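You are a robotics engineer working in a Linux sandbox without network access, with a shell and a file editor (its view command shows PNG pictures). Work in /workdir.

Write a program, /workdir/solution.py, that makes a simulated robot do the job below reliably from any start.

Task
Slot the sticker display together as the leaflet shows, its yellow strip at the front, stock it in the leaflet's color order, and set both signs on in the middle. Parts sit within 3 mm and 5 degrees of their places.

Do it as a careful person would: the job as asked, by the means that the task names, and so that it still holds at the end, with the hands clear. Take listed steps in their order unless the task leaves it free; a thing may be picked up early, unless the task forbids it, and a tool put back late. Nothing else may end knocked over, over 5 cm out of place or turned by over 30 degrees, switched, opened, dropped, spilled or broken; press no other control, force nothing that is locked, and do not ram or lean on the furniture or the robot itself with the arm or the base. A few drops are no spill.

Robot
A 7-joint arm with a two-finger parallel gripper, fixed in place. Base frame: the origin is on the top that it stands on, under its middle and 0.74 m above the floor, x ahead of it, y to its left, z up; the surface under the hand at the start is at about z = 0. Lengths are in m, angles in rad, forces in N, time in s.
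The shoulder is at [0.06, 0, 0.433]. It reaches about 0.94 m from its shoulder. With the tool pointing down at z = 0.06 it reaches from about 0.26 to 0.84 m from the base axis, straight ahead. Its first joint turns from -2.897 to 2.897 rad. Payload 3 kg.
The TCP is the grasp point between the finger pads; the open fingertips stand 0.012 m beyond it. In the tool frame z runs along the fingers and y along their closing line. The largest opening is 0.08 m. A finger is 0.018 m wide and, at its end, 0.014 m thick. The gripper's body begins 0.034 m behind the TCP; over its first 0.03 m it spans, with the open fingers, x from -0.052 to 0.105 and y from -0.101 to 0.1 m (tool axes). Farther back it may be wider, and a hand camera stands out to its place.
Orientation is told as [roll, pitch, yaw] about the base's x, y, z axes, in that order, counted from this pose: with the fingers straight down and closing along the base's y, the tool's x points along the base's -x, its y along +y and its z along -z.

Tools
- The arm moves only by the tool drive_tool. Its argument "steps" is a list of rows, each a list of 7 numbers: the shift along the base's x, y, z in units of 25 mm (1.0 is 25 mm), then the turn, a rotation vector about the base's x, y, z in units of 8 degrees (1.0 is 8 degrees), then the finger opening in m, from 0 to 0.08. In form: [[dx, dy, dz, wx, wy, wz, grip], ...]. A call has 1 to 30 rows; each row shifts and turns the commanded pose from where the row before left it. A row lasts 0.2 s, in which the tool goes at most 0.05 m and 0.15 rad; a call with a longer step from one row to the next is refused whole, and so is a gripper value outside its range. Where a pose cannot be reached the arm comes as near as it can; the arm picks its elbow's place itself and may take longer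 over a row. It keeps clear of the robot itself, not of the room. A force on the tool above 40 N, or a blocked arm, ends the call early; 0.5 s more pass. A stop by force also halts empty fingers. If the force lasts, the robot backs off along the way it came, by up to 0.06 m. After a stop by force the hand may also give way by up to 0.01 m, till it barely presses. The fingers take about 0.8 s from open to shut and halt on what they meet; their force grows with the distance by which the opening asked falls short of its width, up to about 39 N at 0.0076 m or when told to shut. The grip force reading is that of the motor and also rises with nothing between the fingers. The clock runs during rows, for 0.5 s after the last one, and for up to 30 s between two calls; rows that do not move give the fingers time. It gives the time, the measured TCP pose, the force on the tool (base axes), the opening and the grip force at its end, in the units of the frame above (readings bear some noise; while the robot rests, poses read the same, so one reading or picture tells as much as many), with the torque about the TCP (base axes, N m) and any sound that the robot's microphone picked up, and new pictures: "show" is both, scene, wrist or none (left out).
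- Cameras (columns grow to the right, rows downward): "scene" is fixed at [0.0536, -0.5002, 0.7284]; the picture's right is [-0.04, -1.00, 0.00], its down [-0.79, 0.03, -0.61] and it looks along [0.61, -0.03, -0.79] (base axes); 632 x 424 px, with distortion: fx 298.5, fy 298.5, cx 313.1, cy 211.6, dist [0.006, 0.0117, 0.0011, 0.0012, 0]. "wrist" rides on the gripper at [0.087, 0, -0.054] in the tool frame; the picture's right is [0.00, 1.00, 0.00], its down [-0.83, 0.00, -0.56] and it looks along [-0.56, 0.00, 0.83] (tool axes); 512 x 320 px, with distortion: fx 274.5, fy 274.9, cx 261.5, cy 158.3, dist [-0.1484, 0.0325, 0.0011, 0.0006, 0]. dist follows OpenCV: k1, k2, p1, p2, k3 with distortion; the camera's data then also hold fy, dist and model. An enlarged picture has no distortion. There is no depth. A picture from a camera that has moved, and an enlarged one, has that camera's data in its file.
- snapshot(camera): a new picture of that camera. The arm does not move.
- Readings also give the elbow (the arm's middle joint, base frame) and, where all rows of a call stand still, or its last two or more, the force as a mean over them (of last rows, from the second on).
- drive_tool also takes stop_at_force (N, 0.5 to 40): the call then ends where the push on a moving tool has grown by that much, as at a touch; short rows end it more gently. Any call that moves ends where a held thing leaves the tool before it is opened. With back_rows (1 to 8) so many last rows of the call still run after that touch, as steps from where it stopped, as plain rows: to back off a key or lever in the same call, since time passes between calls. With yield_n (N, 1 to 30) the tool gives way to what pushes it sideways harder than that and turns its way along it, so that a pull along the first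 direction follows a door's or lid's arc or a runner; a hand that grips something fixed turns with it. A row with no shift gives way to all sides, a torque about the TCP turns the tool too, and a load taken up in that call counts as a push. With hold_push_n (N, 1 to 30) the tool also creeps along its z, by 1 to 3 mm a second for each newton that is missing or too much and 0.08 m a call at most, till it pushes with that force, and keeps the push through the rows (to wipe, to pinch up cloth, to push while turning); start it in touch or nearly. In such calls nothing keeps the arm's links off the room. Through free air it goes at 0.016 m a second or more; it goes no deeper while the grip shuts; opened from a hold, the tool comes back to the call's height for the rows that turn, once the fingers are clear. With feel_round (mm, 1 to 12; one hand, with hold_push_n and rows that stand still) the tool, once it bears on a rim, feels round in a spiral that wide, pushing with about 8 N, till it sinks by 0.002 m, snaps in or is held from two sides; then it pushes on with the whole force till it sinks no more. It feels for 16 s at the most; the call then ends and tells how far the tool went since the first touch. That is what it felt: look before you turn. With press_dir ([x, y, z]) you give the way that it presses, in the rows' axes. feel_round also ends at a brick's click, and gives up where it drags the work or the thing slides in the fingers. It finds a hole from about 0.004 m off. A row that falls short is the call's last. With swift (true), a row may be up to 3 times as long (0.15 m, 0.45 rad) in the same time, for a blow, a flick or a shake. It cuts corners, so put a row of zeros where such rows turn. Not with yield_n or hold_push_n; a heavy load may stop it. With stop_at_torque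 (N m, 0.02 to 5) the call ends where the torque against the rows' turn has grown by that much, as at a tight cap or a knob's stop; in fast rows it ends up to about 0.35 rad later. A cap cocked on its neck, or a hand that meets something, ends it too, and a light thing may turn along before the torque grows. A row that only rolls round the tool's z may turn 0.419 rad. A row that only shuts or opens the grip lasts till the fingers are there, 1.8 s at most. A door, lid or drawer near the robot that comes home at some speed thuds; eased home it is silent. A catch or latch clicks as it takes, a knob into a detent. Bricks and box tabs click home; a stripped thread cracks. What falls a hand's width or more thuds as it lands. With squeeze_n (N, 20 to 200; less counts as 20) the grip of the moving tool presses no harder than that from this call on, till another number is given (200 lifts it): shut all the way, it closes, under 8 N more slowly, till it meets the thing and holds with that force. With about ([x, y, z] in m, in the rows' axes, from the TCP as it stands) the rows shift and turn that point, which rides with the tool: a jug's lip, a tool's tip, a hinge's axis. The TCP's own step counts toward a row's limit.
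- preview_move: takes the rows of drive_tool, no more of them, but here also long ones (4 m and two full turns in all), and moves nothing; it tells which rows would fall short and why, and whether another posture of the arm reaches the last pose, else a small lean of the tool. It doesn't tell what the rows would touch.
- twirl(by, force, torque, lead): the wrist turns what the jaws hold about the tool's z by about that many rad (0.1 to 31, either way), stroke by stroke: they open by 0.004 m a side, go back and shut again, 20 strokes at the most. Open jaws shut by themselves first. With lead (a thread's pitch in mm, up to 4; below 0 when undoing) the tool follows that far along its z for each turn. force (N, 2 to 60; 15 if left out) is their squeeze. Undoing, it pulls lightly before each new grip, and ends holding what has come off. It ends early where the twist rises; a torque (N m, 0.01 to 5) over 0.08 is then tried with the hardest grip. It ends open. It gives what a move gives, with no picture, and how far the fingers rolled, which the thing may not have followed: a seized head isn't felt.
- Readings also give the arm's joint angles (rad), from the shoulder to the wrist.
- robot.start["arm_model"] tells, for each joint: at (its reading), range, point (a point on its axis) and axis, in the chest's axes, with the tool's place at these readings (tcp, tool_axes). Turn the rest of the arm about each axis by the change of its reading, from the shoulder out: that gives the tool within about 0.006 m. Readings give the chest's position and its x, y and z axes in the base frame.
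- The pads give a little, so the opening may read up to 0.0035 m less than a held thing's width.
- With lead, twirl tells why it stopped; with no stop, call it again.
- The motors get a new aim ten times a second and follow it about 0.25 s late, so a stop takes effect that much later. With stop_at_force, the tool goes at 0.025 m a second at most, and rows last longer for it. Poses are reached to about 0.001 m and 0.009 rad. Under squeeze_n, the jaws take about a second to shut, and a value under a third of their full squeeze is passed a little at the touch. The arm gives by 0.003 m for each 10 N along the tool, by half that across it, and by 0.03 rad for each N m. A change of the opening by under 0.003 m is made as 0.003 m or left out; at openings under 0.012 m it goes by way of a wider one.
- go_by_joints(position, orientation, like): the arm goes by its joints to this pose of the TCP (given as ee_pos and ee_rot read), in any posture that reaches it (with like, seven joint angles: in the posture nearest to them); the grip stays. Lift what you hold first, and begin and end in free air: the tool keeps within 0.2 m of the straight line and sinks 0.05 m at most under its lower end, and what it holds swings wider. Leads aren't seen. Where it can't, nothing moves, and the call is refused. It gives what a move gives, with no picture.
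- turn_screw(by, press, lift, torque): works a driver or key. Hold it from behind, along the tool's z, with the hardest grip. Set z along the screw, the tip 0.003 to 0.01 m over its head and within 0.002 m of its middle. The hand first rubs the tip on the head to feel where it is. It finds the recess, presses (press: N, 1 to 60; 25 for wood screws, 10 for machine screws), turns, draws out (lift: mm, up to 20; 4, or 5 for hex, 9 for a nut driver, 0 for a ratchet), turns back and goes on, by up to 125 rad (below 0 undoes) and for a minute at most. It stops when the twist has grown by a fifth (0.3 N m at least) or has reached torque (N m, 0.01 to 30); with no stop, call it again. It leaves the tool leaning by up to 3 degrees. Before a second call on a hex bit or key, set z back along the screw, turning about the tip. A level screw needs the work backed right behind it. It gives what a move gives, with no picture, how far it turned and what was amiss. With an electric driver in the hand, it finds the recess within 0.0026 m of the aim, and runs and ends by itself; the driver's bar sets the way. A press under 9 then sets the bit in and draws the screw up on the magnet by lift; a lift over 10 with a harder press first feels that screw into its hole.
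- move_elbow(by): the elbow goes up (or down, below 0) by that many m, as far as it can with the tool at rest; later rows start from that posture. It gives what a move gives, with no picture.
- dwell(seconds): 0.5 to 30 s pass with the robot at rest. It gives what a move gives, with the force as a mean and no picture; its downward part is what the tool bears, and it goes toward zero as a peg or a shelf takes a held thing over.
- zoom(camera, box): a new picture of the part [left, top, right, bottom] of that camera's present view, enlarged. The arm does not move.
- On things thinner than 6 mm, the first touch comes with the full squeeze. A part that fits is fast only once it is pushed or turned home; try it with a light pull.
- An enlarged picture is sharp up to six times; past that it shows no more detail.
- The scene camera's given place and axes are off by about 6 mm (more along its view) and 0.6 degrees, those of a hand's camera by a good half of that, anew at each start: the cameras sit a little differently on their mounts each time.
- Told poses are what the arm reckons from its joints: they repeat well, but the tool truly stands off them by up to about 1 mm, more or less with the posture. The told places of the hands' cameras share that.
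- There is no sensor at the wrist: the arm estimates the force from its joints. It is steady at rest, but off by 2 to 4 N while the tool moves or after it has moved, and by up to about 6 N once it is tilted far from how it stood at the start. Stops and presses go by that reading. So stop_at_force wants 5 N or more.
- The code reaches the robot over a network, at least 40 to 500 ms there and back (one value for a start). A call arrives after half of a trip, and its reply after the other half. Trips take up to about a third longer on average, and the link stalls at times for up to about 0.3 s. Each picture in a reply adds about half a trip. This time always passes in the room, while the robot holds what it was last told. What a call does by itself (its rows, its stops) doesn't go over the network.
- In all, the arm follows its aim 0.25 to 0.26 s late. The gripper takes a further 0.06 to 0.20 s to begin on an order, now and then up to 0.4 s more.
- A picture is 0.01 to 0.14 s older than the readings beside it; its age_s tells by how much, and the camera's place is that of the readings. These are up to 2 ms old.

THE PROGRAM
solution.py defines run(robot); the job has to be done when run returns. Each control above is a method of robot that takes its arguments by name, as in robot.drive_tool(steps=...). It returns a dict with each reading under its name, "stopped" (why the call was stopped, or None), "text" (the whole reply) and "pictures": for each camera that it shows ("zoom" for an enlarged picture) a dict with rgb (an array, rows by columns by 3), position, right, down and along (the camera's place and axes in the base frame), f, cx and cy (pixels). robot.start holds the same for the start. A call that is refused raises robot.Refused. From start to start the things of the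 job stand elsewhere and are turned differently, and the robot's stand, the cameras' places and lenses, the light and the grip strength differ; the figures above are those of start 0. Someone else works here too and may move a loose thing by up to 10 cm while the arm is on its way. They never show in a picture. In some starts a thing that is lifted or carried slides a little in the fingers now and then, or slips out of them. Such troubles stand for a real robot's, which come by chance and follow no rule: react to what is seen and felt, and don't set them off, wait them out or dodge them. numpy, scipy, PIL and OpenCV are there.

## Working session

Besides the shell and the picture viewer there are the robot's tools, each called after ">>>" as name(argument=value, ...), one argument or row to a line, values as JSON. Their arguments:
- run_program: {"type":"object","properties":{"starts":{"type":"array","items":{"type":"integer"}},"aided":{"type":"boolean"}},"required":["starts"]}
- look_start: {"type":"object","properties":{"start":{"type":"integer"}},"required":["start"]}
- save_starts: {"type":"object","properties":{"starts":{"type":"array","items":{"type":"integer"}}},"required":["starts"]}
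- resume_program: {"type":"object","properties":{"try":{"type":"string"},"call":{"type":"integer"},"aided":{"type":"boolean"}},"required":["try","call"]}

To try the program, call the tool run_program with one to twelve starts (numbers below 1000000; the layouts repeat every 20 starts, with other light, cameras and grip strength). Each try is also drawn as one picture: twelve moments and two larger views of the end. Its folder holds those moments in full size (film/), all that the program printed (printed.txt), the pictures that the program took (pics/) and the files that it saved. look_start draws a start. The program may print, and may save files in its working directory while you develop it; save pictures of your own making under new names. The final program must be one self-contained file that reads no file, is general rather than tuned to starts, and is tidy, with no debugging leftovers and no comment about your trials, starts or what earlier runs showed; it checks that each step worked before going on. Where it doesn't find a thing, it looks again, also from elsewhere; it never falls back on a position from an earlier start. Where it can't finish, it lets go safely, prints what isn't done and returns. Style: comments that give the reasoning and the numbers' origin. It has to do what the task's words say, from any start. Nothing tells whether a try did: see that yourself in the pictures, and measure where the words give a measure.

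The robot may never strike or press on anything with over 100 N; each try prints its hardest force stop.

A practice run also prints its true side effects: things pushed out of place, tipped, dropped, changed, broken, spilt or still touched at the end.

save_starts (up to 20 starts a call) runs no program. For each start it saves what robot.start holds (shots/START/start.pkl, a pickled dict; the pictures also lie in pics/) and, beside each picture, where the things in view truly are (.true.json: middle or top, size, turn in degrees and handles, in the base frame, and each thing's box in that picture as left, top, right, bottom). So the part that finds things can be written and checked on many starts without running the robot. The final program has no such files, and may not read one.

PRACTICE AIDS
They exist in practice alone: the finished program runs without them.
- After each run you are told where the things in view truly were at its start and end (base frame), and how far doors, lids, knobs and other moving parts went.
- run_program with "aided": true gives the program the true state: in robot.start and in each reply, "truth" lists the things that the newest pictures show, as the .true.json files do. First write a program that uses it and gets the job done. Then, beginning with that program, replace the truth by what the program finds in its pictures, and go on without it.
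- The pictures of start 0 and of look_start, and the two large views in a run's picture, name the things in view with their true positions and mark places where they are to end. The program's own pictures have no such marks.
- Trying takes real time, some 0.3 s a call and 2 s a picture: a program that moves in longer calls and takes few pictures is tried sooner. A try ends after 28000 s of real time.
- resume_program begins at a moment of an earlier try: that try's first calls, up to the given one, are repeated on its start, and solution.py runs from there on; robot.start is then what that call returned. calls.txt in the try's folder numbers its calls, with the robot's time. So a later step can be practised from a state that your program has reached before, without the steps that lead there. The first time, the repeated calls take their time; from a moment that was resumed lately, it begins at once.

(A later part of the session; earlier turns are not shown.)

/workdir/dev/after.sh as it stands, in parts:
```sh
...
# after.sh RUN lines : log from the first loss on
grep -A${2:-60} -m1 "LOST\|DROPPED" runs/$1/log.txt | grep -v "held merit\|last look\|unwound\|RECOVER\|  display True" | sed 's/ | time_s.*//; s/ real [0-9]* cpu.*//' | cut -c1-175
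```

```bash
cd /workdir; cat src/55_plans.py; sed -n 1,260p src/60_job.py
```

```text
# ----------------------------------------------------------------------------
# Planning: a chain of carries takes a part from stop to stop, till it is in its place
# ----------------------------------------------------------------------------

PICK, PUT = 0, 1
LEAST_ROOM = (0.0015, 0.0005)   # for the hand as it picks a part, and as it puts one: then the part guides it
MOST_LEAN = 50 * DEG
CARRY_PRICE = 3.0               # on a scale where the hand's leaning by one radian costs 1

# A stop has a price for setting the part down there, and one for leaving it there. Its kind is "home" (the part's
# place in the display), "mat", "holder" (on end in one) or "dump" (on the mat, but tilted as it was found).
Stop = collections.namedtuple("Stop", "pose price end_price kind", defaults=["mat"])
# The hands are the tool poses and openings that the carry needs room for; blockers are the loose things in that room.
Carry = collections.namedtuple("Carry", "part grasp opening stop price hands blockers")


class Chains:
    """The prices of picking and of putting a part, at each stop and with each grasp. Stop 0 is where it is.
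    They start out hopeful, and only those on the cheapest chain are checked, over and over, till that one stands."""

    def __init__(self, bench, part, grasps, stops, loose):
        self.bench, self.part, self.kinematics = bench, part, bench.arm.chain
        self.stops = [Stop(part.pose, np.inf, np.inf)] + stops
        self.grasps, self.obstacles = grasps, Obstacles(bench.things(part))
        self.tolls = np.array([CARRY_PRICE * thing.bother if thing in loose else np.inf for thing in self.obstacles.things])
        poses, stop_prices, self.end_prices, _ = map(np.array, zip(*self.stops))
        floors = np.minimum(lowest(poses, part.shape.corners[None, [0, -1]])[:, 0], bench.level)
        self.prices = np.stack([self.hopeful_prices(grasp, poses, floors) for grasp in self.grasps], -1)
        self.prices[PUT] += stop_prices[:, None]
        self.within_reach, self.checks, self.rooms = set(), {}, {}
        if part is bench.held:
            self.prices[PICK, 0], self.rooms[PICK, 0, 0] = 0, np.full(len(self.tolls), Obstacles.FAR)

    def hopeful_prices(self, grasp, poses, floors):
        """Leaning costs, and so do a wrist near its stop, a long turn of it, and the likes of what went wrong before."""
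        tools = poses @ np.array([grasp.tool @ turn(EX, grasp.roll), grasp.tool])[:, None]
        lean, wrist = lean_of(tools), self.kinematics.wrist_turn(tools)
        prices = lean + 0.02 * (wrist - self.kinematics.middle[6]) ** 2
        prices[PICK] += CARRY_PRICE + grasp.cost
        prices[PICK, 0] += 0.05 * abs(wrist[PICK, 0] - self.kinematics.wrist_turn(self.bench.arm.pose))
        prices[PUT] += 0.05 * abs(wrist[PUT] - wrist[PICK, 0])
        for mishap in self.bench.mishaps:       # alike means within 15 mm and 20 degrees
            prices += 1.5 * np.exp(-(((tools - mishap) / [0.5, 0.5, 0.5, 0.015]) ** 2).sum((-2, -1)))
        return np.where((lean < MOST_LEAN) & (lowest(tools, hand_blocks(grasp.gap)).min(-1) > floors), prices, np.inf)

    def tool(self, kind, s, g):
        return self.grasps[g].over(self.stops[s].pose) if kind == PICK else self.stops[s].pose @ self.grasps[g].tool

    def hands(self, kind, s, g):
        """The tool poses and openings on the way to a stop and from it, the lowest first."""
        grasp, tool = self.grasps[g], self.tool(kind, s, g)
        if kind == PICK:
            near = grasp.over(self.stops[s].pose, 0.02)
            return [(T, grasp.entry_gap) for T in [tool, between(tool, near, 0.5), near] + self.bench.column(near, 0.08)]
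        # Shut, the pads may overhang the part and land on the one beside it.
        off = grasp.leaving(self.stops[s].pose) @ tool
        return ([(T, grasp.gap) for T in [tool, off] + self.bench.column(off, 0.1)]
                + [(T, grasp.width - 0.002) for T in [tool] + self.bench.column(tool, 0.02)])

    def check_reach(self, kind, s):
        """The first 15 mm up must go without a change of lean: the part may still be in its holder."""
        hopefuls = np.nonzero(np.isfinite(self.prices[kind, s]))[0]
        poses = [T for g in hopefuls for tool in [self.tool(kind, s, g)]
                 for T in (tool, shift(z=0.015) @ tool, self.kinematics.eased(shift(z=0.12) @ tool))]
        self.prices[kind, s, hopefuls[~self.kinematics.solve(poses)[1].reshape(-1, 3).all(1)]] = np.inf
        self.within_reach.add((kind, s))

    def check(self, kind, s, g):
        """Raises a price to the true one. It pauses at each rise, as the link may then be of no more interest."""
        if (kind, s) not in self.within_reach:
            self.check_reach(kind, s)
        hands, rooms = self.hands(kind, s, g), np.full(len(self.tolls), Obstacles.FAR)
        if np.isinf(self.prices[kind, s, g]) or self.bench.headroom(*hands[0]) < LEAST_ROOM[PUT]:
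            self.prices[kind, s, g] = np.inf
            yield True
        for tool, gap in hands:
            clear = rooms >= LEAST_ROOM[kind]
            rooms = np.minimum(rooms, self.obstacles.distances(tool, hand_blocks(gap)))
            if toll := self.tolls[clear & (rooms < LEAST_ROOM[kind])].sum():
                self.prices[kind, s, g] += toll
                yield True
        # Tight room costs, and so does an arm that is folded to its limit.
        self.prices[kind, s, g] += (max(0, (1, 0.5)[kind] - rooms[rooms >= LEAST_ROOM[kind]].min() / 0.008)
                                    + 5 * apart(hands[0][0], self.kinematics.eased(hands[0][0]))[1])
        self.rooms[kind, s, g] = rooms

    def cheapest(self):
        """The picks and puts of the cheapest chain of up to four carries, by the prices so far."""
        to_go = self.end_prices
        for _ in range(4):
            onward = self.prices[PUT] + to_go[:, None]
            totals = self.prices[PICK] + onward.min(0)
            to_go, before = np.minimum(to_go, totals.min(1)), to_go
            if (to_go == before).all():
                break
        chain, s = [], 0
        while to_go[s] < self.end_prices[s]:
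            g = totals[s].argmin()
            chain += [(PICK, s, g), (PUT, s := onward[:, g].argmin(), g)]
        return chain

    def first_carry(self):
        """The first carry of the cheapest chain that stands the checks; or None."""
        for _ in range(4000):       # some twenty seconds' worth
            chain = self.cheapest()
            unchecked = [link for link in chain if link not in self.rooms]
            if not unchecked:
                return self.carry(*chain[:2]) if chain else None
            for link in unchecked:
                if next(self.checks.setdefault(link, self.check(*link)), False):
                    break
        return None

    def carry(self, pick, put):
        grasp, tool = self.grasps[pick[2]], self.tool(*pick)
        # Room to spare goes into a wider opening, unless that takes a finger down to the floor.
        spare = min(self.rooms[pick].min() - 0.002, self.bench.headroom(tool, grasp.entry_gap) / (abs(tool[2, 1]) + 0.01))
        blocked = (self.rooms[pick] < LEAST_ROOM[PICK]) | (self.rooms[put] < LEAST_ROOM[PUT])
        return Carry(self.part, grasp, min(OPEN, grasp.entry_gap + np.clip(spare, 0, 0.012)), self.stops[put[1]],
                     self.prices[pick] + self.prices[put], self.hands(*pick) + self.hands(*put),
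                     list(itertools.compress(self.obstacles.things, blocked)))


# ----------------------------------------------------------------------------
# The job
# ----------------------------------------------------------------------------

TOUCH = 6           # N; the force reading wanders by up to 4 while the arm moves
SEATED = 0.004      # half the shortest way in (a slot's 8 mm): a part that touches lower than this is home
TIME_ALLOWED = 2100 # s, three times what the job takes


class Job(Bench):
    def __init__(self, robot):
        super().__init__(robot)
        self.structure, self.stock, (small, header) = frame_parts(), boxes(), signs()
        small.carrier, header.carrier = self.structure[4], self.structure[7]
        self.sequence = self.structure + [small, *self.stock.values(), header]
        self.parts = list(self.sequence)

    # ---- keeping track

    def refit(self, part, view):
        """Brings a resting part's pose up to date, if the view bears that out. Returns the merit."""
        before = part.pose
        merit = refine(part, [view], self.backdrop(part), inverse(part.pose) @ frame(part.middle),
                       [0.002, 0.002, 0, 0, 0, 0.03], [0.008, 0.008, 0, 0, 0, 0.12])
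        part.pose = part.pose if merit > GOOD else before
        return merit

    def track(self, part, view, exactly=True):
        """Checks a resting part against a view. Returns whether it is there, or None if the view can't tell."""
        if not view.shows(view.project(apply(part.pose, part.shape.corners))).any():
            return None
        match, seen = agreement(part, [view], self.backdrop(part))
        if seen < 0.4:
            return None
        if match > 0.4 and not exactly or self.refit(part, view) > GOOD:
            return True
        return None if match > 0 else False

    def notice(self, view):
        """Checks the loose parts against a view: someone may have moved one, out of sight or into it."""
        for part in self.parts:
            if part.pose is None or part.placed or part is self.held:
                continue
            distance = np.linalg.norm((part.middle - self.arm.pose[:3, 3])[:2])
            there = self.track(part, view, distance < 0.13)
            if there is False:
                self.lose(part)
            elif there is None and distance < 0.25:
                if (np.linalg.norm(self.stray_colour(part, [view]) - part.middle, axis=1) < 0.13).sum() > 100:
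                    self.seek(part, [view], SURE, part.stances[:1])
        for part in self.parts:
            if part.pose is None:
                self.seek(part, [view], SURE)
        self.bare.add(view, self.things())

    def make_out(self, part, views):
        """Whether these views show the part for sure, or else a close look at the two largest patches of its colour does."""
        if self.seek(part, views, SURE):
            return True
        spots = self.stray_colour(part, views)
        for _ in range(2):
            if len(spots) < 10:
                break
            some = spots[::1 + len(spots) // 200]
            company = np.linalg.norm(some[:, None] - some, axis=2) < 0.04
            spot = some[company[company.sum(1).argmax()]].mean(0)
            if self.study(part, spot):
                return True
            spots = spots[np.linalg.norm(spots - spot, axis=1) > 0.08]
        return False

    def find(self, part):
        """Looks round where the part was last seen, then all over the mat."""
        part.may_lie = True
        for azimuth in (0, 120, 240) if part.last_seen is not None else ():
            view = self.look_at(part.last_seen, heading(part.last_seen) / DEG + azimuth, 75, 0.38)
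            if view and self.make_out(part, [view]):
                return
        part.last_seen = None
        if not any(self.make_out(part, self.sweep(turned)) for turned in (0, 60)):
            raise Trouble(f"the {part.name} was not found")

    def sight_display(self, view):
        """Refits the base together with what is on it, as the arm's reckoning differs from pose to pose.
        Returns False if it had to be searched for."""
        group = [self.base] + [part for part in self.parts if part.placed]
        seats = [inverse(self.base.pose) @ thing.pose for thing in group]

        def fits(view):
            spread = [0.0015, 0.0015, 0.0005, 0.0005, 0.0005, 0.005]
            return fit(group, [view], self.backdrop(*group), self.base.pose, spread, (5, 3, 2, 2))[0] > 0.5

        if fits(view):
            return True
        for azimuth in (90, 30, 150):
            view = self.look_at(self.base.middle, self.facing + azimuth, 70, 0.4)
            if view and fits(view):
                return False
            merit, pose = search(self.base, [view] if view else [], self.backdrop(*group), [stance(self.base.shape, np.eye(4))],
                                 within(self.base.middle, 0.25, lambda points: self.level))
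            if merit > LIKELY:
                for thing, seat in zip(group, seats):
                    thing.pose = frame([*pose[:2, 3], self.base.pose[2, 3]]) @ turn(EZ, heading(pose[:3, 0])) @ seat
                if fits(view):
                    return False
        raise Trouble("the display is not where it was")

    def sight_held(self, view):
        """Finds how the part sits in the fingers: it can slide and swivel between the pads, but little else."""
        part = self.held
        merit = refine(part, [view], self.backdrop(part), self.grasp,
                       [0.001, 0.0002, 0.0005, 0.003, 0.008, 0.003], [0.005, 0.0002, 0.005, 0.003, 0.08, 0.003],
                       [shift(z=-drop * MM) @ part.pose for drop in (5, 10, 15)]
                       + [self.arm.pose @ turn(EY, swivel * DEG) @ inverse(self.grasp) for swivel in (-5, 5)])
        self.grasp = inverse(part.pose) @ self.arm.pose
        return merit

    def inspect(self, part, views):
        """Whether the views bear out that the part is in its place."""
        before = part.pose
        if refine(part, views, self.backdrop(part), frame(part.shape.middle),
                  [0.001, 0.0007, 0.0005, 0.005, 0.005, 0.01], [0.005, 0.002, 0.005, 0.05, 0.05, 0.03]) < GOOD:
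            part.pose = before
            return False
        self.tell_from_twin(part, views)
        return self.sits_right(part)

    def confirm(self, part, went_well):
        """Checks a part that has just been let go. The view from above may mislead,
        so it is enough only for a part that went straight in."""
        place, views = self.nearest_place(part), []
        seat = inverse(self.base.pose) @ shift(z=place[2, 3] - part.pose[2, 3]) @ part.pose
        for azimuth in (None, 50, 130):
            view = self.snap() if azimuth is None else self.look_at(part.middle, self.facing + azimuth, 56, 0.26)
            if view and self.sight_display(view):
                views.append(view)
                part.pose = self.base.pose @ seat
                if (went_well or azimuth) and self.inspect(part, views):
                    return True
        part.in_doubt = True
        return False

    def places(self, part):
        """The poses in which the part is in its place."""
        place = self.base.pose @ shift(*np.array(part.place) * MM)
        if part.carrier and part.carrier.placed:    # a rail has some play in its notches
            place = place @ shift(y=apply(inverse(place), apply(part.carrier.pose, part.carrier.shape.size[2] * EZ))[1])
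        return [place @ turn(EZ, angle * DEG) for angle in part.turns]

    def nearest_place(self, part):
        return min(self.places(part), key=lambda place: apart(place, part.pose)[1])

    def sits_right(self, part):
        """The task allows 3 mm and 5 degrees; a fifth of that is kept for the error of the measure."""
        middle = frame(part.shape.middle)
        distance, angle = apart(self.nearest_place(part) @ middle, part.pose @ middle)
        return distance < 0.0024 and angle < 4 * DEG

    # ---- choosing what to do

    def parking(self, part, rests, needed):
        """Stops on bare mat. If the part has to make room for some hands, it may stay at those that do so."""
        def appeal(spots):
            """Easy reach, room for the hand beside the display, and not by the table's edge in front of it."""
            on_base = apply(inverse(self.base.pose), spots)
            cost = (np.maximum(0, abs(np.linalg.norm(spots, axis=1) - 0.56) - 0.1)
                    + np.maximum(0, 0.21 - np.linalg.norm(on_base, axis=1)) + 2 * np.maximum(0, -0.07 - on_base[:, 1]))
            if needed:
                nearest = np.min([np.linalg.norm((spots - tool[:3, 3])[:, :2], axis=1) for tool, _ in needed], axis=0)
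                cost += 2.5 * np.maximum(0, 0.17 - nearest)
            return -0.2 * cost

        def makes_room(pose):
            points = apply(pose, part.shape.skin[::8])
            return all(distances_to_blocks(apply(inverse(tool), points), hand_blocks(gap)).min() > 0.015 for tool, gap in needed)

        return [Stop(pose, 0.4 - 10 * merit + 0.5 * apart(pose, part.pose)[0],
                     CARRY_PRICE * (k > 0) if needed is not None and makes_room(pose) else np.inf)
                for k, resting in enumerate(rests)
                for pose, merit in self.bare.free_poses(part.shape, stance(part.shape, resting), self.things(part), appeal)]

    def in_holders(self, part):
        """Stops on end in the empty holders, for a fallen rail. It is put there at 5 degrees, so it leans a known way."""
        poses = [turn(EZ, yaw) @ turn(EX, lean * DEG) @ stance(part.shape, on_end)
                 for yaw, lean, on_end in itertools.product((0, np.pi), (-5, 5), ON_END)]
        return [Stop(other.holder.pose @ pose, 0.5, np.inf, "holder") for other in self.parts for pose in poses
                if other.holder in self.holders and (other.placed or other is part)]

    def plan(self, part, needed=None, pinned=()):
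        """The next carry toward getting the part to its place, or only out of the way of some needed hands.
        It may be that of a neighbour that has to make room first. None if there is no way."""
        grasps = [self.held_by._replace(tool=self.grasp, width=self.held_gap + 0.001, roll=0)] if self.held else part.grasps
        stops = [Stop(place, 0, 0, "home") for place in self.places(part)] if needed is None else []
        carry = stops and Chains(self, part, grasps, stops, []).first_carry()
        if carry and carry.price < 2 * CARRY_PRICE:     # no longer chain can be cheaper
            return carry
        stops += self.parking(part, [UPRIGHT] if part.upright else part.rests, needed)
        if part in self.structure[4:] and not part.upright and needed is None:
            stops += self.in_holders(part)
        carry = self.first_of_chain(part, grasps, stops, needed, pinned)
        if carry or part.upright or self.held:
            return carry
        # No grasp fits it squarely as it leans there. Let go on bare mat, it will lie flat.
        stops = [stop._replace(kind="dump") for stop in self.parking(part, [frame(axes=part.pose[:3, :3])], needed or [])]
        return self.first_of_chain(part, rough_grasps(part, self.floor(part.middle)), stops, needed, pinned)

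    def first_of_chain(self, part, grasps, stops, needed, pinned):
        """Pinned parts stay where they are: they wait for this one, or can't be moved."""
        pinned = [*pinned, part]
        while grasps and stops:
            loose = [other for other in self.parts if not (other.placed or other in pinned or self.held or len(pinned) > 3)]
            carry = Chains(self, part, grasps, stops, loose).first_carry()
            if not carry or not carry.blockers:
                return carry
            if first := self.plan(carry.blockers[0], (needed or []) + carry.hands, pinned):
                return first
            pinned.append(carry.blockers[0])
        return None

    # ---- taking and putting

    def make_sure_of(self, part):
        if part.pose is not None and part.in_doubt:
            spot = part.middle
            if not self.study(part, spot):
                part.last_seen = spot
        if part.pose is None:
            self.find(part)
        if part.in_doubt and not self.study(part, part.middle):
            raise Trouble(f"the {part.name} could not be made out")

    def approach(self, wanted):
        """Looks from above the grasp till the plan stands, and returns its first carry.
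        None if the part turns out to be in its place."""
        self.unwind()
        for attempt in range(7):
            for part in self.parts:
                # What has gone from sight may now stand in the hand's way.
                if part is wanted or part.pose is None and part.last_seen is not None:
                    self.make_sure_of(part)
            if self.sits_right(wanted):
                return None
            carry = self.plan(wanted)
            if carry is None:
                if not wanted.upright:
                    self.shove(wanted)
                wanted.in_doubt = True
                raise Trouble(f"there is no way to grip the {wanted.name}")
            if carry.part.in_doubt:
                self.make_sure_of(carry.part)
                continue
            over = self.aloft(carry.grasp.over(carry.part.pose, 0.02))
            distance, angle = apart(self.arm.pose, over)
            self.arm.grip = carry.opening
            if attempt and distance < 0.03 and angle < 0.3:
                return carry
            self.travel(over)
            self.notice(self.snap())
        raise Trouble(f"the {wanted.name} does not keep still")
```

```bash
cd /workdir; sed -n 260,500p src/60_job.py; cat dev/hooks.py
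```

```text
    def shoves(self, part):
        """The free ways to push a part along one of its axes with the shut fingertips, 1.5 mm off the floor.
        Each is the room that its corners have afterwards, the tool's first pose, and the shift."""
        obstacles, corners = Obstacles(self.things(part)), part.shape.corners
        level = unit(part.pose[:3, :3].T * [1, 1, 0])[abs(part.pose[2, :3]) < 0.7]
        for way, length, yaw in itertools.product([*level, *-level], (0.045, 0.075), range(0, 360, 90)):
            behind = part.middle + way * (((apply(part.pose, corners) - part.middle) @ way).min() - 0.024)
            tool = tool_pose([*behind[:2], self.floor(part.middle) + TIP + 0.0015], yaw=heading(way) + yaw * DEG)
            moves = [frame(share * length * way) for share in np.linspace(0, 1, 5)]
            hands = self.column(tool, 0.1) + [move @ tool for move in moves]
            if (self.on_mat(apply(moves[-1] @ part.pose, corners)).all() and self.arm.chain.solve(hands)[1].all()
                    and min(obstacles.distances(T, hand_blocks(0.0)).min() for T in hands) > 0.002
                    and obstacles.distances(moves[-1] @ part.pose, corners[None, [0, -1]]).min() > 0):
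                yield (sum(obstacles.distances(moves[-1] @ part.pose, np.array([[c, c]])).min() for c in corners),
                       tool, length * way)

    def shove(self, part):
        """For a fallen part that lies too near something for the fingers to get round it."""
        if best := max(self.shoves(part), key=lambda option: option[0], default=None):
            _, tool, push = best
            self.arm.set_grip(0.0)
            self.travel(shift(z=0.03) @ tool)
            part.in_doubt = True
            self.move([tool], pace=0.005, stop_at_force=TOUCH)
            self.arm.follow([frame(push) @ tool], pace=0.005, stop_at_force=2 * TOUCH)
            part.pose = frame((self.arm.pose - tool)[:3, 3] - 0.012 * unit(push)) @ part.pose
            off = frame(-0.003 * unit(push)) @ self.arm.commanded
            self.move([off] + self.column(off, 0.06), pace=0.015)

    def close_in(self, part, grasp):
        """Comes down till the fingertips are just over the part, and looks once more."""
        near = grasp.over(part.pose, 0.02)
        self.move(self.column(near, (self.arm.pose - near)[2, 3])[::-1] + [near], pace=0.03)
        view = self.snap()
        if agreement(part, [view], self.backdrop(part))[1] > 0.4 and self.refit(part, view) < POOR:
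            part.in_doubt = True
        distance, angle = apart(near, grasp.over(part.pose, 0.02))
        if part.in_doubt or distance > 0.004 or angle > 4 * DEG:
            raise Trouble("it is not where it was seen")

    def take(self, part, grasp):
        """Grips the part and lifts it."""
        arm, tool = self.arm, grasp.over(part.pose)
        try:
            thin = grasp.face is not None
            self.move([grasp.over(part.pose, 0.015), shift(z=0.002 * thin) @ tool], pace=0.005, stop_at_force=2 * TOUCH)
            if thin:    # every millimetre of the pads counts, so the fingertips feel for the floor
                arm.follow([shift(z=-0.003) @ tool], pace=0.001, stop_at_force=TOUCH)
            arm.set_grip(0.0, squeeze_n=200 if part.firm else 20)       # no limit, or the least that the gripper offers
            if not max(grasp.width - 0.0045, 0.0006) < arm.gap < grasp.width + 0.002:
                raise Trouble(f"the fingers closed to {arm.gap / MM:.0f} mm")
        except Trouble:
            self.mishaps.append(tool)
            part.in_doubt = True
            raise
        # The pads centre the part and square it; the rest of the hand's error stays in the grasp.
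        self.grasp = grasp.tool @ twist(untwist(inverse(tool) @ arm.pose) * [1, 0, 1, 0, 1, 0])
        self.held, self.held_by, self.held_gap, self.taken_from = part, grasp, arm.gap, part.pose
        self.move(self.column(arm.pose, 0.02), pace=0.008)
        # What stands by itself is better put back than carried with half the pads off it.
        if not (part.holder or part.carrier):
            self.sight_held(self.snap())
            if apart(self.grasp, grasp.tool)[0] > 0.007:
                self.set_down(self.taken_from, grasp.gap)
                raise Trouble("it slid in the fingers")

    def hover(self, pose):
        """Holds the part at this pose. Returns a view of what is below, and whether it shows the part for certain."""
        arm, over = self.arm, pose @ self.grasp
        if np.linalg.norm((arm.pose - over)[:2, 3]) < 0.01 and apart(arm.pose, over)[1] < 0.2:
            self.move([shift(z=max(0, (over - arm.pose)[2, 3])) @ arm.commanded, over], pace=0.01)
        else:
            self.travel(over)
        view = self.snap()
        return view, self.sight_held(view) > POOR

    def beside(self, goal, offsets):
        """The goal, moved by these frames about its own origin and along the display's axes."""
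        site = frame(goal[:3, 3], self.base.pose[:3, :3])
        return site @ offsets @ inverse(site) @ goal

    def lower(self, goal, way, aside=(0, 0, 0), landed_at=None):
        """Brings the held part down a way, so many mm aside, till it touches. If it has landed on something, it is
        lifted off that first. Returns how far it is above the goal."""
        lift, top = ([], np.inf) if landed_at is None else ([shift(z=0.002) @ self.arm.commanded], landed_at / MM + 2)
        path = self.beside(goal, shift(*np.multiply(aside, MM)) @ way.frames(top)) @ self.grasp
        self.arm.follow([*lift, *path], pace=0.005, stop_at_force=TOUCH)
        self.check_hold()
        return (self.held.pose - goal)[2, 3]

    def work_in(self, goal, way):
        """The tightest fits leave 0.4 mm a side, and the arm's aim has steps of 1 mm. So a part that lands on a rim
        is tried a little to one side. Returns how far it stayed above the goal: at first, and in the end."""
        aside, nudges = np.zeros(3), [sign * nudge for nudge in way.nudges for sign in (1, -1)]
        first = height = self.lower(goal, way)
        # A stop where there is no rim may be the force reading's own doing.
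        tries = [aside] * int(min(abs(height / MM - rim) for rim in way.rims) > 2.5) + nudges
        while height > SEATED and tries:
            before, nudge = height, tries.pop(0)
            height = self.lower(goal, way, aside + nudge, height)
            if height < before - 0.003:     # past one rim, on to the next
                aside, tries = aside + nudge, list(nudges)
        return first, height

    def insert(self, part, goal):
        """Brings the held part home, with a new look before each round of tries. Returns whether it went straight in."""
        seat = inverse(self.base.pose) @ goal
        for attempt in range(3):
            view, seen = self.hover(self.beside(self.base.pose @ seat, shift(z=0.012) @ part.way.frames()[0]))
            if not seen:
                raise Trouble("it is not seen in the fingers")
            if self.sight_display(view):
                first, last = self.work_in(self.nearest_place(part), part.way)
                if last <= SEATED:
                    return abs(first) < 0.0015 and not attempt
        self.mishaps.append(self.base.pose @ seat @ self.grasp)
        raise Trouble(f"the {part.name} does not go in")

    def set_down(self, goal, gap, way=STRAIGHT_DOWN):
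        """Lowers the held part to a pose on the floor. It settles there, however it sat in the fingers."""
        part = self.held
        if not len(way.nudges):
            self.lower(goal, way)
        elif self.work_in(goal, way)[1] > SEATED:
            self.mishaps.append(goal @ self.grasp)
            raise Trouble("it does not go into the holder")
        self.let_go(gap)
        part.pose = goal

    def let_go(self, gap):
        leaving, self.held = self.held_by.leaving(self.held.pose), None
        self.arm.set_grip(gap)
        off = leaving @ self.arm.commanded
        self.move([off] + self.column(off, 0.06), pace=0.015)

    def advance(self, wanted):
        """One carry toward getting this part into its place."""
        carry = self.approach(wanted)
        if carry is None:
            wanted.placed = True
            return
        part, grasp, goal, kind = carry.part, carry.grasp, carry.stop.pose, carry.stop.kind
        self.close_in(part, grasp)
        self.take(part, grasp)
        if kind == "home":
            went_well = self.insert(part, goal)
            self.let_go(grasp.gap)
            part.placed = self.confirm(part, went_well)
        else:
            view, seen = self.hover(shift(z=0.03) @ goal)
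            self.notice(view)
            self.set_down(goal, grasp.gap, INTO_HOLDER if kind == "holder" else STRAIGHT_DOWN)
            part.in_doubt = kind != "mat" or not seen

    def recover(self):
        """After a step that failed: leaves the hand empty and in free air."""
        arm = self.arm
        if not self.held:
            arm.set_grip(max(arm.grip, arm.gap + 0.008, 0.0122))
        arm.follow(self.column(arm.commanded, (self.aloft(arm.pose) - arm.pose)[2, 3]), pace=0.015)
        self.check_hold()
        if self.held:
            carry = self.plan(self.held, needed=[])
            goal = carry.stop.pose if carry else self.taken_from
            self.travel(shift(z=0.03) @ goal @ self.grasp)
            self.held.in_doubt = True
            self.set_down(goal, max(self.held_gap + 0.01, 0.0122))

    def see_to(self, part):
        """Tries till the part is in its place, or six tries have gone wrong."""
        reason, setbacks = "it does not sit right", 0
        for _ in range(14):
            if part.placed or setbacks == 6:
                break
            if self.arm.reading["time_s"] > TIME_ALLOWED:
                reason = "the time is up"
                break
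            try:
                if self.held:
                    self.recover()
                self.advance(part)
            except Trouble as trouble:
                reason, setbacks = str(trouble), setbacks + 1
                with contextlib.suppress(Trouble):
                    self.recover()
        if not part.placed:
            print(f"The {part.name} is given up for now: {reason}.")

    def review(self):
        """Looks the whole display over from two sides. A part in doubt gets views of its own."""
        views = [self.look_at(self.around(0, 0, 0.05), self.facing + azimuth, 56, 0.3) for azimuth in (55, 125)]
        views = [view for view in views if view and self.sight_display(view)]
        for part in self.parts:
            if part.placed and views and agreement(part, views, self.backdrop(part))[1] > 0.4:
                before = part.pose
                if self.inspect(part, views) or self.confirm(part, False):
                    continue
                if part in self.structure:      # the rest pins it by now
                    part.pose = before
                    print(f"The {part.name} may be out of its place.")
                else:
                    part.placed = False

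    def prepare(self):
        """Finds everything, and lists the parts in the order of the leaflet's steps."""
        views = self.survey()
        self.find_parts(views)
        order = self.read_leaflet()
        self.sequence[9:-1] = [assign(self.stock[order[row, column]], row, column) for row in range(3) for column in (2, 1, 0)]

    def assemble(self):
        for part in self.sequence:
            self.see_to(part)
            if part in self.structure and not part.placed:      # all that follows rests on it
                return
        self.review()
        for part in self.sequence:
            self.see_to(part)

    def withdraw(self):
        with contextlib.suppress(Trouble):
            self.recover()
            self.travel(self.aloft(self.arm.pose, 0.1))


def run(robot):
    job = Job(robot)
    try:
        job.prepare()
        job.assemble()
    except Trouble as trouble:
        print(f"Stopped: {trouble}.")
    job.withdraw()
    left = [part.name for part in job.sequence if not part.placed]
    print("Not in place: " + ", ".join(left) + "." if left else "The display is built, stocked and signed.")

# ---- dev hooks (not part of the final program)
import time as _time, pickle as _pickle, traceback as _tb, os as _os, json as _json
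_CFG = _json.load(open('/workdir/dev/cfg.json'))
_CFG.update(_CFG.get('per', {}).get(_os.getcwd().split('start')[-1], {}))
_LOG = open("log.txt", "w")
_S = dict(n=0, truth=[], job=None, t0=_time.time(), k=0, sim=0)
class _Stop(BaseException): pass
def log(*a):
    print(f"[{_S['n']:3d} {_S['sim']:4.0f}s]", *a, file=_LOG, flush=True)
def _f(v, k=1000, d=1):
    return "(" + " ".join(f"{x*k:.{d}f}" for x in np.ravel(v)) + ")"
def _six(T):
    s = untwist(T); return _f(s[:3]) + _f(s[3:], 1 / DEG)
class _Robot:
    def __init__(self, r, start): self.r = r; self.start = start; self.Refused = r.Refused
    def __getattr__(self, name):
        fn = getattr(self.r, name)
        def call(**kw):
            if _time.time() - _S['t0'] > _CFG['real']: raise _Stop('watchdog')
            if _S['n'] - _S.get('n0', 0) >= _CFG.get('calls', 1e9): raise _Stop('calls')
            out = fn(**kw); _S['n'] += 1; _S['sim'] = out.get('time_s', _S['sim'])
            if out.get('truth'): _S['truth'] = out['truth']
            if name == 'drive_tool':
                _S['text'] = out['text']
                if out['stopped'] and 'stop_at_force' not in kw or out['stopped'] and 'force' not in str(out['stopped']) and 'touch' not in str(out['stopped']): log('STOPPED', out['stopped'], '|', out['text'][:300].replace('\n', ' '))
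                for line in out['text'].split('\n'):
                    if 'sound' in line.lower() or 'heard' in line.lower(): log('SOUND', line)
            return out
        return call
def _wrap(cls, name, after=None, before=None):
    fn = getattr(cls, name)
    def w(self, *a, **k):
        ctx = before(self, *a, **k) if before else None
        try: out = fn(self, *a, **k)
        except Trouble as e:
            if not getattr(e, 'logged', 0):
                log('TROUBLE in', name, ':', e); e.logged = 1
                if 'short' in str(e): log('   goal', _f(a[0][-1][:3, 3]) if name == 'move' else '', 'text', _S['text'].replace('\n', ' ')[:900])
            raise
        if after: after(self, ctx, out, *a, **k)
        return out
    setattr(cls, name, w)
def _state(self):
    return dict(gap=self.arm.gap, error=self.camera.error, gain=self.camera.gain, hand=self.arm.pose, reading={k: v for k, v in self.arm.reading.items() if k in ('ee_pos', 'ee_rot', 'finger_gap', 'time_s', 'joint angles')},
                things={t.name: t.pose for t in self.backdrop() + [self.mat] if t.name != 'holder'}, holders=[(t.shape.size[0], t.pose) for t in self.holders], owners={p.name: p.holder.pose for p in self.parts if p.holder in self.holders}, may_lie=[p.name for p in self.parts if p.may_lie], held_by=self.held_by and tuple(self.held_by), placed=[p.name for p in self.parts if p.placed],
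                held=self.held and self.held.name, bare=self.bare.votes.astype(np.float16), grasp=self.grasp, truth=_S['truth'], mount=self.mount, offset=self.arm.offset, held_gap=self.held_gap, taken_from=self.taken_from,
                sequence=[p.name for p in self.sequence], doubt=[p.name for p in self.parts if p.in_doubt], mishaps=self.mishaps, aim=self.arm.aim, last_seen={p.name: p.last_seen for p in self.parts}, grip=self.arm.grip, ceiling=self.unseen)
def _restore(job, d):
    job.by = {t.name: t for t in job.parts + [job.base, job.leaflet, job.mat, job.table, job.pedestal]}
    for name, pose in d['things'].items(): job.by[name].pose = pose
    job.holders = []
    owners = d.get('owners') or {p.name: P for p, (l, P) in zip(sorted([p for p in job.parts if p.holder], key=lambda part: -len(part.shape.specks) * part.shape.speck_area), d['holders'])}
    for n, P in owners.items(): job.by[n].holder.pose = P; job.holders.append(job.by[n].holder)
    for n in d.get('may_lie', []): job.by[n].may_lie = True
    job.held_by = d.get('held_by') and Grasp(*d['held_by'])
    for name in d['placed']: job.by[name].placed = True
    job.held = job.by[d['held']] if d['held'] else None; job.grasp = d['grasp']; job.held_gap = d.get('held_gap', d['gap']); job.taken_from = d.get('taken_from')
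    job.camera.error, job.camera.gain, job.unseen = d['error'], d['gain'], d.get('ceiling', 0.135)
    job.mount, job.arm.offset, job.arm.grip = d.get('mount', job.mount), d.get('offset', np.zeros(3)), d.get('grip', OPEN)
    job.bare.votes = d['bare'].astype(float)
    if 'sequence' in d: job.sequence = [job.by[n] for n in d['sequence']]
    for i, p in enumerate(job.sequence[9:-1]): assign(p, i // 3, 2 - i % 3)
    for n in d.get('doubt', []): job.by[n].in_doubt = True
    job.mishaps = list(d.get('mishaps', []))
    for n, v in d.get('last_seen', {}).items(): job.by[n].last_seen = v
def _dump(self, view, name):
    _pickle.dump(dict(_state(self), rgb=view.rgb.astype(np.uint8), told=view.told, f=view.f, centre=view.centre), open(f"{name}{_S['n']:03d}.pkl", "wb"))
_wrap(Bench, 'snap', lambda self, ctx, view, *a, **k: _dump(self, view, 'view'))
def _true(self, part):
    key = {'side': 'side', 'rail': 'rail', 'box': part.name.split()[0]}.get(part.name.split()[1], part.name.split()[0])
    L = _S['truth'] if isinstance(_S['truth'], list) else _S['truth'].get('things', [])
    L = [t for t in L if key in t['name'] and 'centre' in t]
    if not L or part.pose is None: return ''
    t = min(L, key=lambda t: np.linalg.norm(t['centre'] - part.middle))
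    return ' TRUE-est ' + _f(self.base.pose[:3, :3].T @ (t['centre'] - part.middle), d=0) + ' tilt %s/%.0f' % (t.get('tilt'), np.arccos(np.clip(part.pose[2, 2], -1, 1)) / DEG) + ' yaw %.0f' % ((t['yaw'] - heading(part.pose[:3, 0]) / DEG + 45) % 90 - 45)
def _track(self, before, out, part, view, *a):
    if out is False or (out and (apart(before, part.pose)[0] > 0.003 or apart(before, part.pose)[1] > 0.05)):
        log('  track', part.name, out, 'merit %.2f' % _S.get('merit', 0), _six(inverse(before) @ part.pose), _true(self, part))
_wrap(Job, 'track', _track, lambda self, part, view, *a: part.pose)
_refine = refine
def refine(*a):
    _S['merit'] = _refine(*a); return _S['merit']
_fit = fit
def fit(*a):
    out = _fit(*a); _S['share'] = out[0]; return out
_wrap(Bench, 'seek', lambda self, c, out, part, *a, **k: _S.get('started') and log('  seek', part.name, out, out and _f(part.middle), _true(self, part)))
def _sd(self, before, out, view):
    d = apart(before, self.base.pose)
    if not out or _S['share'] < 0.8 or d[0] > 0.0007 or d[1] > 0.004: log('  display', out, 'share %.2f' % _S['share'], _six(inverse(before) @ self.base.pose))
_wrap(Job, 'sight_display', _sd, lambda self, view: self.base.pose)
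def _sh(self, before, out, view):
    log('  held merit %.2f' % out, _six(inverse(before) @ self.grasp), 'gap %.1f' % (self.arm.gap * 1000), _true(self, self.held))
    if _CFG.get('scene') and self.held:
        v = View(self.robot.start['pictures']['scene'], Camera()); u = v.project(self.held.middle)
        u = np.clip(u, (66, 44), (566, 380)); box = [int(x) for x in np.r_[u - (66, 44), u + (66, 44)]]
        _dump(self, View(self.robot.zoom(camera='scene', box=box)['pictures']['zoom'], Camera()), 'scene')
_wrap(Job, 'sight_held', _sh, lambda self, view: self.grasp)
def _lower(self, c, out, goal, *a):
    T = inverse(self.base.pose); r = self.arm.reading
    log('  lower h=%.1f' % (out * 1000), 'off', _f((T[:3, :3] @ (self.held.pose[:3, 3] - goal[:3, 3]))[:2]), 'F', _f(T[:3, :3] @ r['contact_force'], 1, 0), '' if r['stopped'] else 'free', 'LIMIT' if 'limit' in str(r['stopped']) else '')
_wrap(Job, 'lower', _lower)
def _take(self, c, out, part, grasp):
    log('  took', part.name, _f(grasp.tool[:3, 3], d=0), 'w %.0f open %.0f gap %.1f lean %.0f roll %.0f price %.2f' % (grasp.width * 1000, _S['carry'].opening * 1000, self.arm.gap * 1000, lean_of(self.arm.pose) / DEG, grasp.roll / DEG, _S['carry'].price), 'r %.2f' % np.linalg.norm(self.arm.pose[:2, 3]), c)
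def _pre(self, part):
    _S['started'] = 1; log(part.name.upper(), 'real %.0f cpu %.0f j3 %.1f' % (_time.time() - _S['t0'], _time.process_time(), self.arm.reading['joint angles'][2]))
    _pickle.dump(_state(self), open(f"state{_S['n']:03d}.pkl", "wb"))
    if _CFG.get('until', '-') in part.name: raise _Stop('until')
_wrap(Job, 'take', _take, lambda self, part, plan: _true(self, part))
_wrap(Job, 'advance', None, _pre)
_wrap(Job, 'approach', lambda self, c, out, w: (_S.update(carry=out), out is None and log('  already in place')))
_wrap(Job, 'set_down', lambda self, c, out, goal, *a: log('  parked at', _f(apply(inverse(self.base.pose), goal[:3, 3]), d=0), 'up', goal[2, :3].round(1)))
_wrap(Bench, 'lose', None, lambda self, part: log('  LOST', part.name))
_wrap(Arm, 'unwind', lambda self, c, out: log('  unwound', c, self.reading['joint angles']), lambda self: self.reading['joint angles'])
def _insp(self, c, out, part, views):
    m = frame(part.shape.middle); d = apart(self.nearest_place(part) @ m, part.pose @ m)
    log('  inspect', part.name, 'ok' if out else 'BAD', len(views), 'merit %.2f %.1f mm %.1f deg' % (_S['merit'], d[0] * 1000, d[1] / DEG), _f(apply(inverse(self.base.pose), part.pose[:3, 3]) - np.array(part.place) * MM), _true(self, part))
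_wrap(Job, 'inspect', _insp)
def _refit(self, before, out, part, view):
    if part is _S.get('taking'):
        log('  last look %.2f' % out, _six(inverse(before) @ part.pose), _true(self, part))
_wrap(Job, 'refit', _refit, lambda self, part, view: part.pose)
_wrap(Job, 'close_in', lambda *a: _S.update(taking=None), lambda self, part, plan: _S.update(taking=part))
_mbv = merit_by_view
def merit_by_view(*a):
    out = _mbv(*a); _S.setdefault('finds', []).append(round(float(out), 2)); return out
_wrap(Bench, 'judge', lambda self, c, out, part, *a: log('  STUDIED', part.name, out, _S['finds'], out and ('at ' + _f(apply(inverse(self.base.pose), part.middle), d=0) + ' up %s' % part.pose[2, :3].round(2)), _true(self, part)), lambda self, *a: _S.update(finds=[], merit=0))
_wrap(Job, 'recover', None, lambda self: (_S.update(taking=None), log('  RECOVER', self.held and self.held.name)))
_wrap(Job, 'shove', lambda self, c, out, part: log('  SHOVED', part.name, _f(part.middle - c)), lambda self, part: part.middle)
_wrap(Job, 'review', None, lambda self: log('REVIEW'))
_wrap(Job, 'plan', lambda self, c, out, part, *a, **k: (_time.process_time() - c > 2 or not out) and log('  plan', part.name, 'cpu %.1f' % (_time.process_time() - c), out and out.part.name), lambda *a, **k: _time.process_time())
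for _n in ('insert', 'hover', 'travel', 'move', 'find', 'make_sure_of'): _wrap(Job, _n)
# drops on purpose: cfg "drops": {part name or "box": share of the carry}
_travel = Job.travel
def _dropping(self, goal):
    want = _CFG.get('drops', {}); key = self.held and next((k for k in want if k in self.held.name and _S.setdefault('dropped', []).count(k) < want[k] and self.held.name not in _S['dropped']), None)
    if key:
        _S['dropped'] += list({key, self.held.name}); path = self.route(goal); rng = np.random.default_rng(_S['n'])
        k = int(len(path) * rng.uniform(*_CFG.get('where', (0.15, 0.7)))); self.arm.follow(path[:k + 1], pace=0.03); g = self.arm.grip
        self.arm.grip = self.arm.gap + 0.004; self.arm.follow(path[k + 1:k + 3] or path[-1:], pace=0.03); self.arm.set_grip(g)
        log('  DROPPED ON PURPOSE', self.held.name, 'from %.0f mm' % ((self.underside(self.arm.pose) - self.level) * 1000)); self.check_hold()
    _travel(self, goal)
Job.travel = _dropping
_see_to = Job.see_to
Job.see_to = lambda self, part: None if _CFG.get('skip', '-') in part.name else _see_to(self, part)
_run = run
def run(robot):
    start = robot.start
    if 'arm_model' not in start or start['time_s'] > 1:
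        def _when(folder, n): return float([l for l in open(f'{folder}/calls.txt') if l.split()[0] == str(n)][0].split()[1])
        folder, n = min(_CFG['resume'], key=lambda r: abs(_when(*r) - start['time_s'])); _S['n'] = n; _S['n0'] = n
        log('RESUMED', folder, n, start.get('time_s'), start.get('joint angles'))
        start = _pickle.load(open(f'{folder}/start.pkl', 'rb'))
        f = f'{folder}/state{n:03d}.pkl'
        d = _pickle.load(open(f if _os.path.exists(f) else f'{folder}/view{n:03d}.pkl', 'rb'))
        def prepare(job):
            _S['started'] = 1; _restore(job, d); job.arm.read(robot.start if 'ee_pos' in robot.start else dict(start, **d['reading'])); job.arm.aim = job.arm.told
        Job.prepare = prepare
    _pickle.dump(start, open('start.pkl', 'wb')); log('CFG', _os.getcwd(), _CFG.get('drops'))
    try: _run(_Robot(robot, start))
    except _Stop as e: log('STOP', e)
    except Exception: log(_tb.format_exc()); raise
    log('END real %.0f' % (_time.time() - _S['t0']))
```

```bash
cd /workdir; for r in 88 93; do echo == $r; grep -A70 -m1 "DROPPED ON PURPOSE small" runs/025_start$r/log.txt | grep -v "held merit\|last look\|unwound\|RECOVER\|  display True" | sed 's/ | time_s.*//; s/ real [0-9]* cpu.*//' | cut -c1-175 | head -45; done
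```

```text
== 88
[164  350s]   DROPPED ON PURPOSE small sign from 67 mm
[164  350s]   LOST small sign
[164  350s] TROUBLE in hover : it slipped out of the fingers
[166  353s] SMALL SIGN
[168  359s]   seek small sign True (403.2 -90.8 12.4) 
[176  384s]   STUDIED small sign True [1.39, 1.47, 1.53] at (-79 137 -13) up [-0.   -0.99 -0.17] 
[176  384s]   plan small sign cpu 0.4 None
[176  384s]   SHOVED small sign (0.0 0.0 0.0)
[176  384s] TROUBLE in approach : there is no way to grip the small sign
[178  389s] SMALL SIGN
[189  424s]   STUDIED small sign True [1.4, 1.53, 1.53] at (-79 137 -14) up [-0.01 -0.99 -0.17] 
[189  424s]   plan small sign cpu 0.4 None
[189  424s]   SHOVED small sign (0.0 0.0 0.0)
[189  424s] TROUBLE in approach : there is no way to grip the small sign
[191  430s] SMALL SIGN
[202  466s]   STUDIED small sign True [1.41, 1.54, 1.56] at (-79 137 -13) up [-0.02 -0.99 -0.13] 
[202  466s]   plan small sign cpu 0.3 None
[202  466s]   SHOVED small sign (0.0 0.0 0.0)
[202  466s] TROUBLE in approach : there is no way to grip the small sign
[204  472s] SMALL SIGN
[215  508s]   STUDIED small sign True [1.4, 1.54, 1.55] at (-79 137 -14) up [ 0.03  0.99 -0.14] 
[215  508s]   plan small sign cpu 0.3 None
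[215  508s]   SHOVED small sign (0.0 0.0 0.0)
[215  508s] TROUBLE in approach : there is no way to grip the small sign
[217  514s] SMALL SIGN
[228  550s]   STUDIED small sign True [1.41, 1.55, 1.55] at (-79 136 -13) up [ 0.02  0.99 -0.14] 
[228  550s]   plan small sign cpu 0.3 None
[228  550s]   SHOVED small sign (0.0 0.0 0.0)
[228  550s] TROUBLE in approach : there is no way to grip the small sign
[230  555s] HEADER SIGN
[240  576s]   took header sign (0 0 76) w 3 open 24 gap 3.0 lean 0 roll 0 price 3.03 r 0.64 
[243  586s]   lower h=-0.6 off (1.0 -0.0) F (0 -0 -1)  
[246  589s]   inspect header sign ok 1 merit 1.63 0.8 mm 0.2 deg (0.9 -0.3 -0.0) 
[246  589s] REVIEW
[250  596s]   inspect low step ok 2 merit 1.41 0.4 mm 0.1 deg (0.2 -0.3 -0.1)  TRUE-est (-0 1 1) tilt 0/0 yaw -0
[250  596s]   inspect high step ok 2 merit 1.37 0.6 mm 0.3 deg (-0.5 -0.0 0.3)  TRUE-est (1 0 0) tilt 0/0 yaw 0
[250  596s]   inspect left side ok 2 merit 1.64 0.7 mm 0.4 deg (0.5 -0.2 0.5)  TRUE-est (-0 0 -0) tilt 0/0 yaw 0
[250  596s]   inspect right side ok 2 merit 1.43 0.4 mm 0.2 deg (0.3 0.1 0.1)  TRUE-est (-1 0 0) tilt 0/0 yaw 0
[250  596s]   inspect front rail ok 2 merit 1.83 0.7 mm 0.3 deg (0.3 -0.5 0.4)  TRUE-est (-0 0 0) tilt 0/0 yaw -0
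[250  596s]   inspect middle rail ok 2 merit 1.89 1.1 mm 0.2 deg (-0.2 -0.7 0.8)  TRUE-est (-0 1 -0) tilt 0/0 yaw 0
[250  596s]   inspect rear rail ok 2 merit 1.90 0.8 mm 0.2 deg (0.1 -0.6 0.5)  TRUE-est (0 1 -0) tilt 0/0 yaw 0
[250  596s]   inspect back panel ok 2 merit 1.19 1.3 mm 0.3 deg (1.0 -0.6 0.6)  TRUE-est (-0 1 -0) tilt 0/0 yaw 0
[250  596s]   inspect header sign ok 2 merit 1.67 0.9 mm 0.2 deg (0.6 0.1 0.1) 
[250  596s] SMALL SIGN
[259  631s]   STUDIED small sign True [1.42, 1.57, 1.56] at (-79 137 -14) up [ 0.02  0.99 -0.14] 
== 93
[261  537s]   DROPPED ON PURPOSE small sign from 130 mm
[261  537s]   LOST small sign
[261  537s] TROUBLE in hover : it slipped out of the fingers
[263  539s] SMALL SIGN
[265  543s]   seek small sign True (464.2 -49.5 13.0) 
[273  567s]   STUDIED small sign True [1.3, 1.46, 1.5] at (-7 120 -14) up [ 0.01  0.99 -0.15] 
[273  567s]   plan small sign cpu 0.3 None
[273  567s]   SHOVED small sign (0.0 0.0 0.0)
[273  567s] TROUBLE in approach : there is no way to grip the small sign
[275  572s] SMALL SIGN
[286  609s]   STUDIED small sign True [1.28, 1.5, 1.51] at (-7 120 -15) up [ 0.01  0.99 -0.15] 
[286  609s]   plan small sign cpu 0.4 None
[286  609s]   SHOVED small sign (0.0 0.0 0.0)
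[286  609s] TROUBLE in approach : there is no way to grip the small sign
[288  615s] SMALL SIGN
[296  642s]   STUDIED small sign True [1.3, 1.49, 1.48] at (-7 119 -15) up [ 0.01  0.99 -0.15] 
[296  642s]   plan small sign cpu 0.4 None
[296  642s]   SHOVED small sign (0.0 0.0 0.0)
[296  642s] TROUBLE in approach : there is no way to grip the small sign
[298  648s] SMALL SIGN
[309  686s]   STUDIED small sign True [1.25, 1.48, 1.47] at (-7 119 -14) up [ 0.01  0.99 -0.15] 
[309  686s]   plan small sign cpu 0.4 None
[309  686s]   SHOVED small sign (0.0 0.0 0.0)
[309  686s] TROUBLE in approach : there is no way to grip the small sign
[311  692s] SMALL SIGN
[319  718s]   STUDIED small sign True [1.25, 1.48, 1.26] at (-7 120 -14) up [ 0.01  0.99 -0.15] 
[319  718s]   plan small sign cpu 0.4 None
[319  718s]   SHOVED small sign (0.0 0.0 0.0)
[319  718s] TROUBLE in approach : there is no way to grip the small sign
[321  724s] HEADER SIGN
[331  747s]   took header sign (20 0 76) w 3 open 24 gap 2.9 lean 0 roll 0 price 3.43 r 0.62 
[334  756s]   lower h=-0.3 off (0.2 -0.7) F (0 1 1)  
[337  760s]   inspect header sign ok 1 merit 1.57 0.9 mm 0.3 deg (0.2 -0.8 0.0) 
[337  760s] REVIEW
[341  767s]   inspect low step ok 2 merit 1.30 0.9 mm 0.2 deg (-0.1 -0.7 -0.5)  TRUE-est (1 -2 0) tilt 0/0 yaw -0
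[341  767s]   inspect high step ok 2 merit 1.43 0.5 mm 0.2 deg (0.4 0.0 0.4)  TRUE-est (0 -1 -1) tilt 0/0 yaw 0
[341  767s]   inspect left side ok 2 merit 1.55 0.7 mm 0.8 deg (-0.3 1.4 -0.1)  TRUE-est (0 -1 -0) tilt 0/1 yaw 0
[341  767s]   inspect right side ok 2 merit 1.47 0.7 mm 0.2 deg (0.3 0.7 -0.4)  TRUE-est (0 -2 -0) tilt 0/0 yaw 0
[341  767s]   inspect front rail ok 2 merit 1.88 0.5 mm 0.3 deg (-0.2 0.5 0.1)  TRUE-est (1 -1 -1) tilt 0/0 yaw -0
[341  767s]   inspect middle rail ok 2 merit 1.86 0.3 mm 0.2 deg (-0.2 0.2 0.1)  TRUE-est (0 -1 -1) tilt 0/0 yaw -0
[341  767s]   inspect rear rail ok 2 merit 1.86 0.1 mm 0.2 deg (0.1 -0.1 0.1)  TRUE-est (-0 -1 -1) tilt 0/0 yaw 0
[341  767s]   inspect back panel ok 2 merit 1.29 0.4 mm 0.5 deg (-0.3 -0.2 -0.0)  TRUE-est (0 -1 -0) tilt 0/0 yaw 0
[341  767s]   inspect header sign ok 2 merit 1.64 0.6 mm 0.6 deg (-0.4 -0.1 -0.4) 
[341  767s] SMALL SIGN
[350  802s]   STUDIED small sign True [1.34, 1.53, 1.55] at (-7 120 -15) up [ 0.01  0.99 -0.16] 
```

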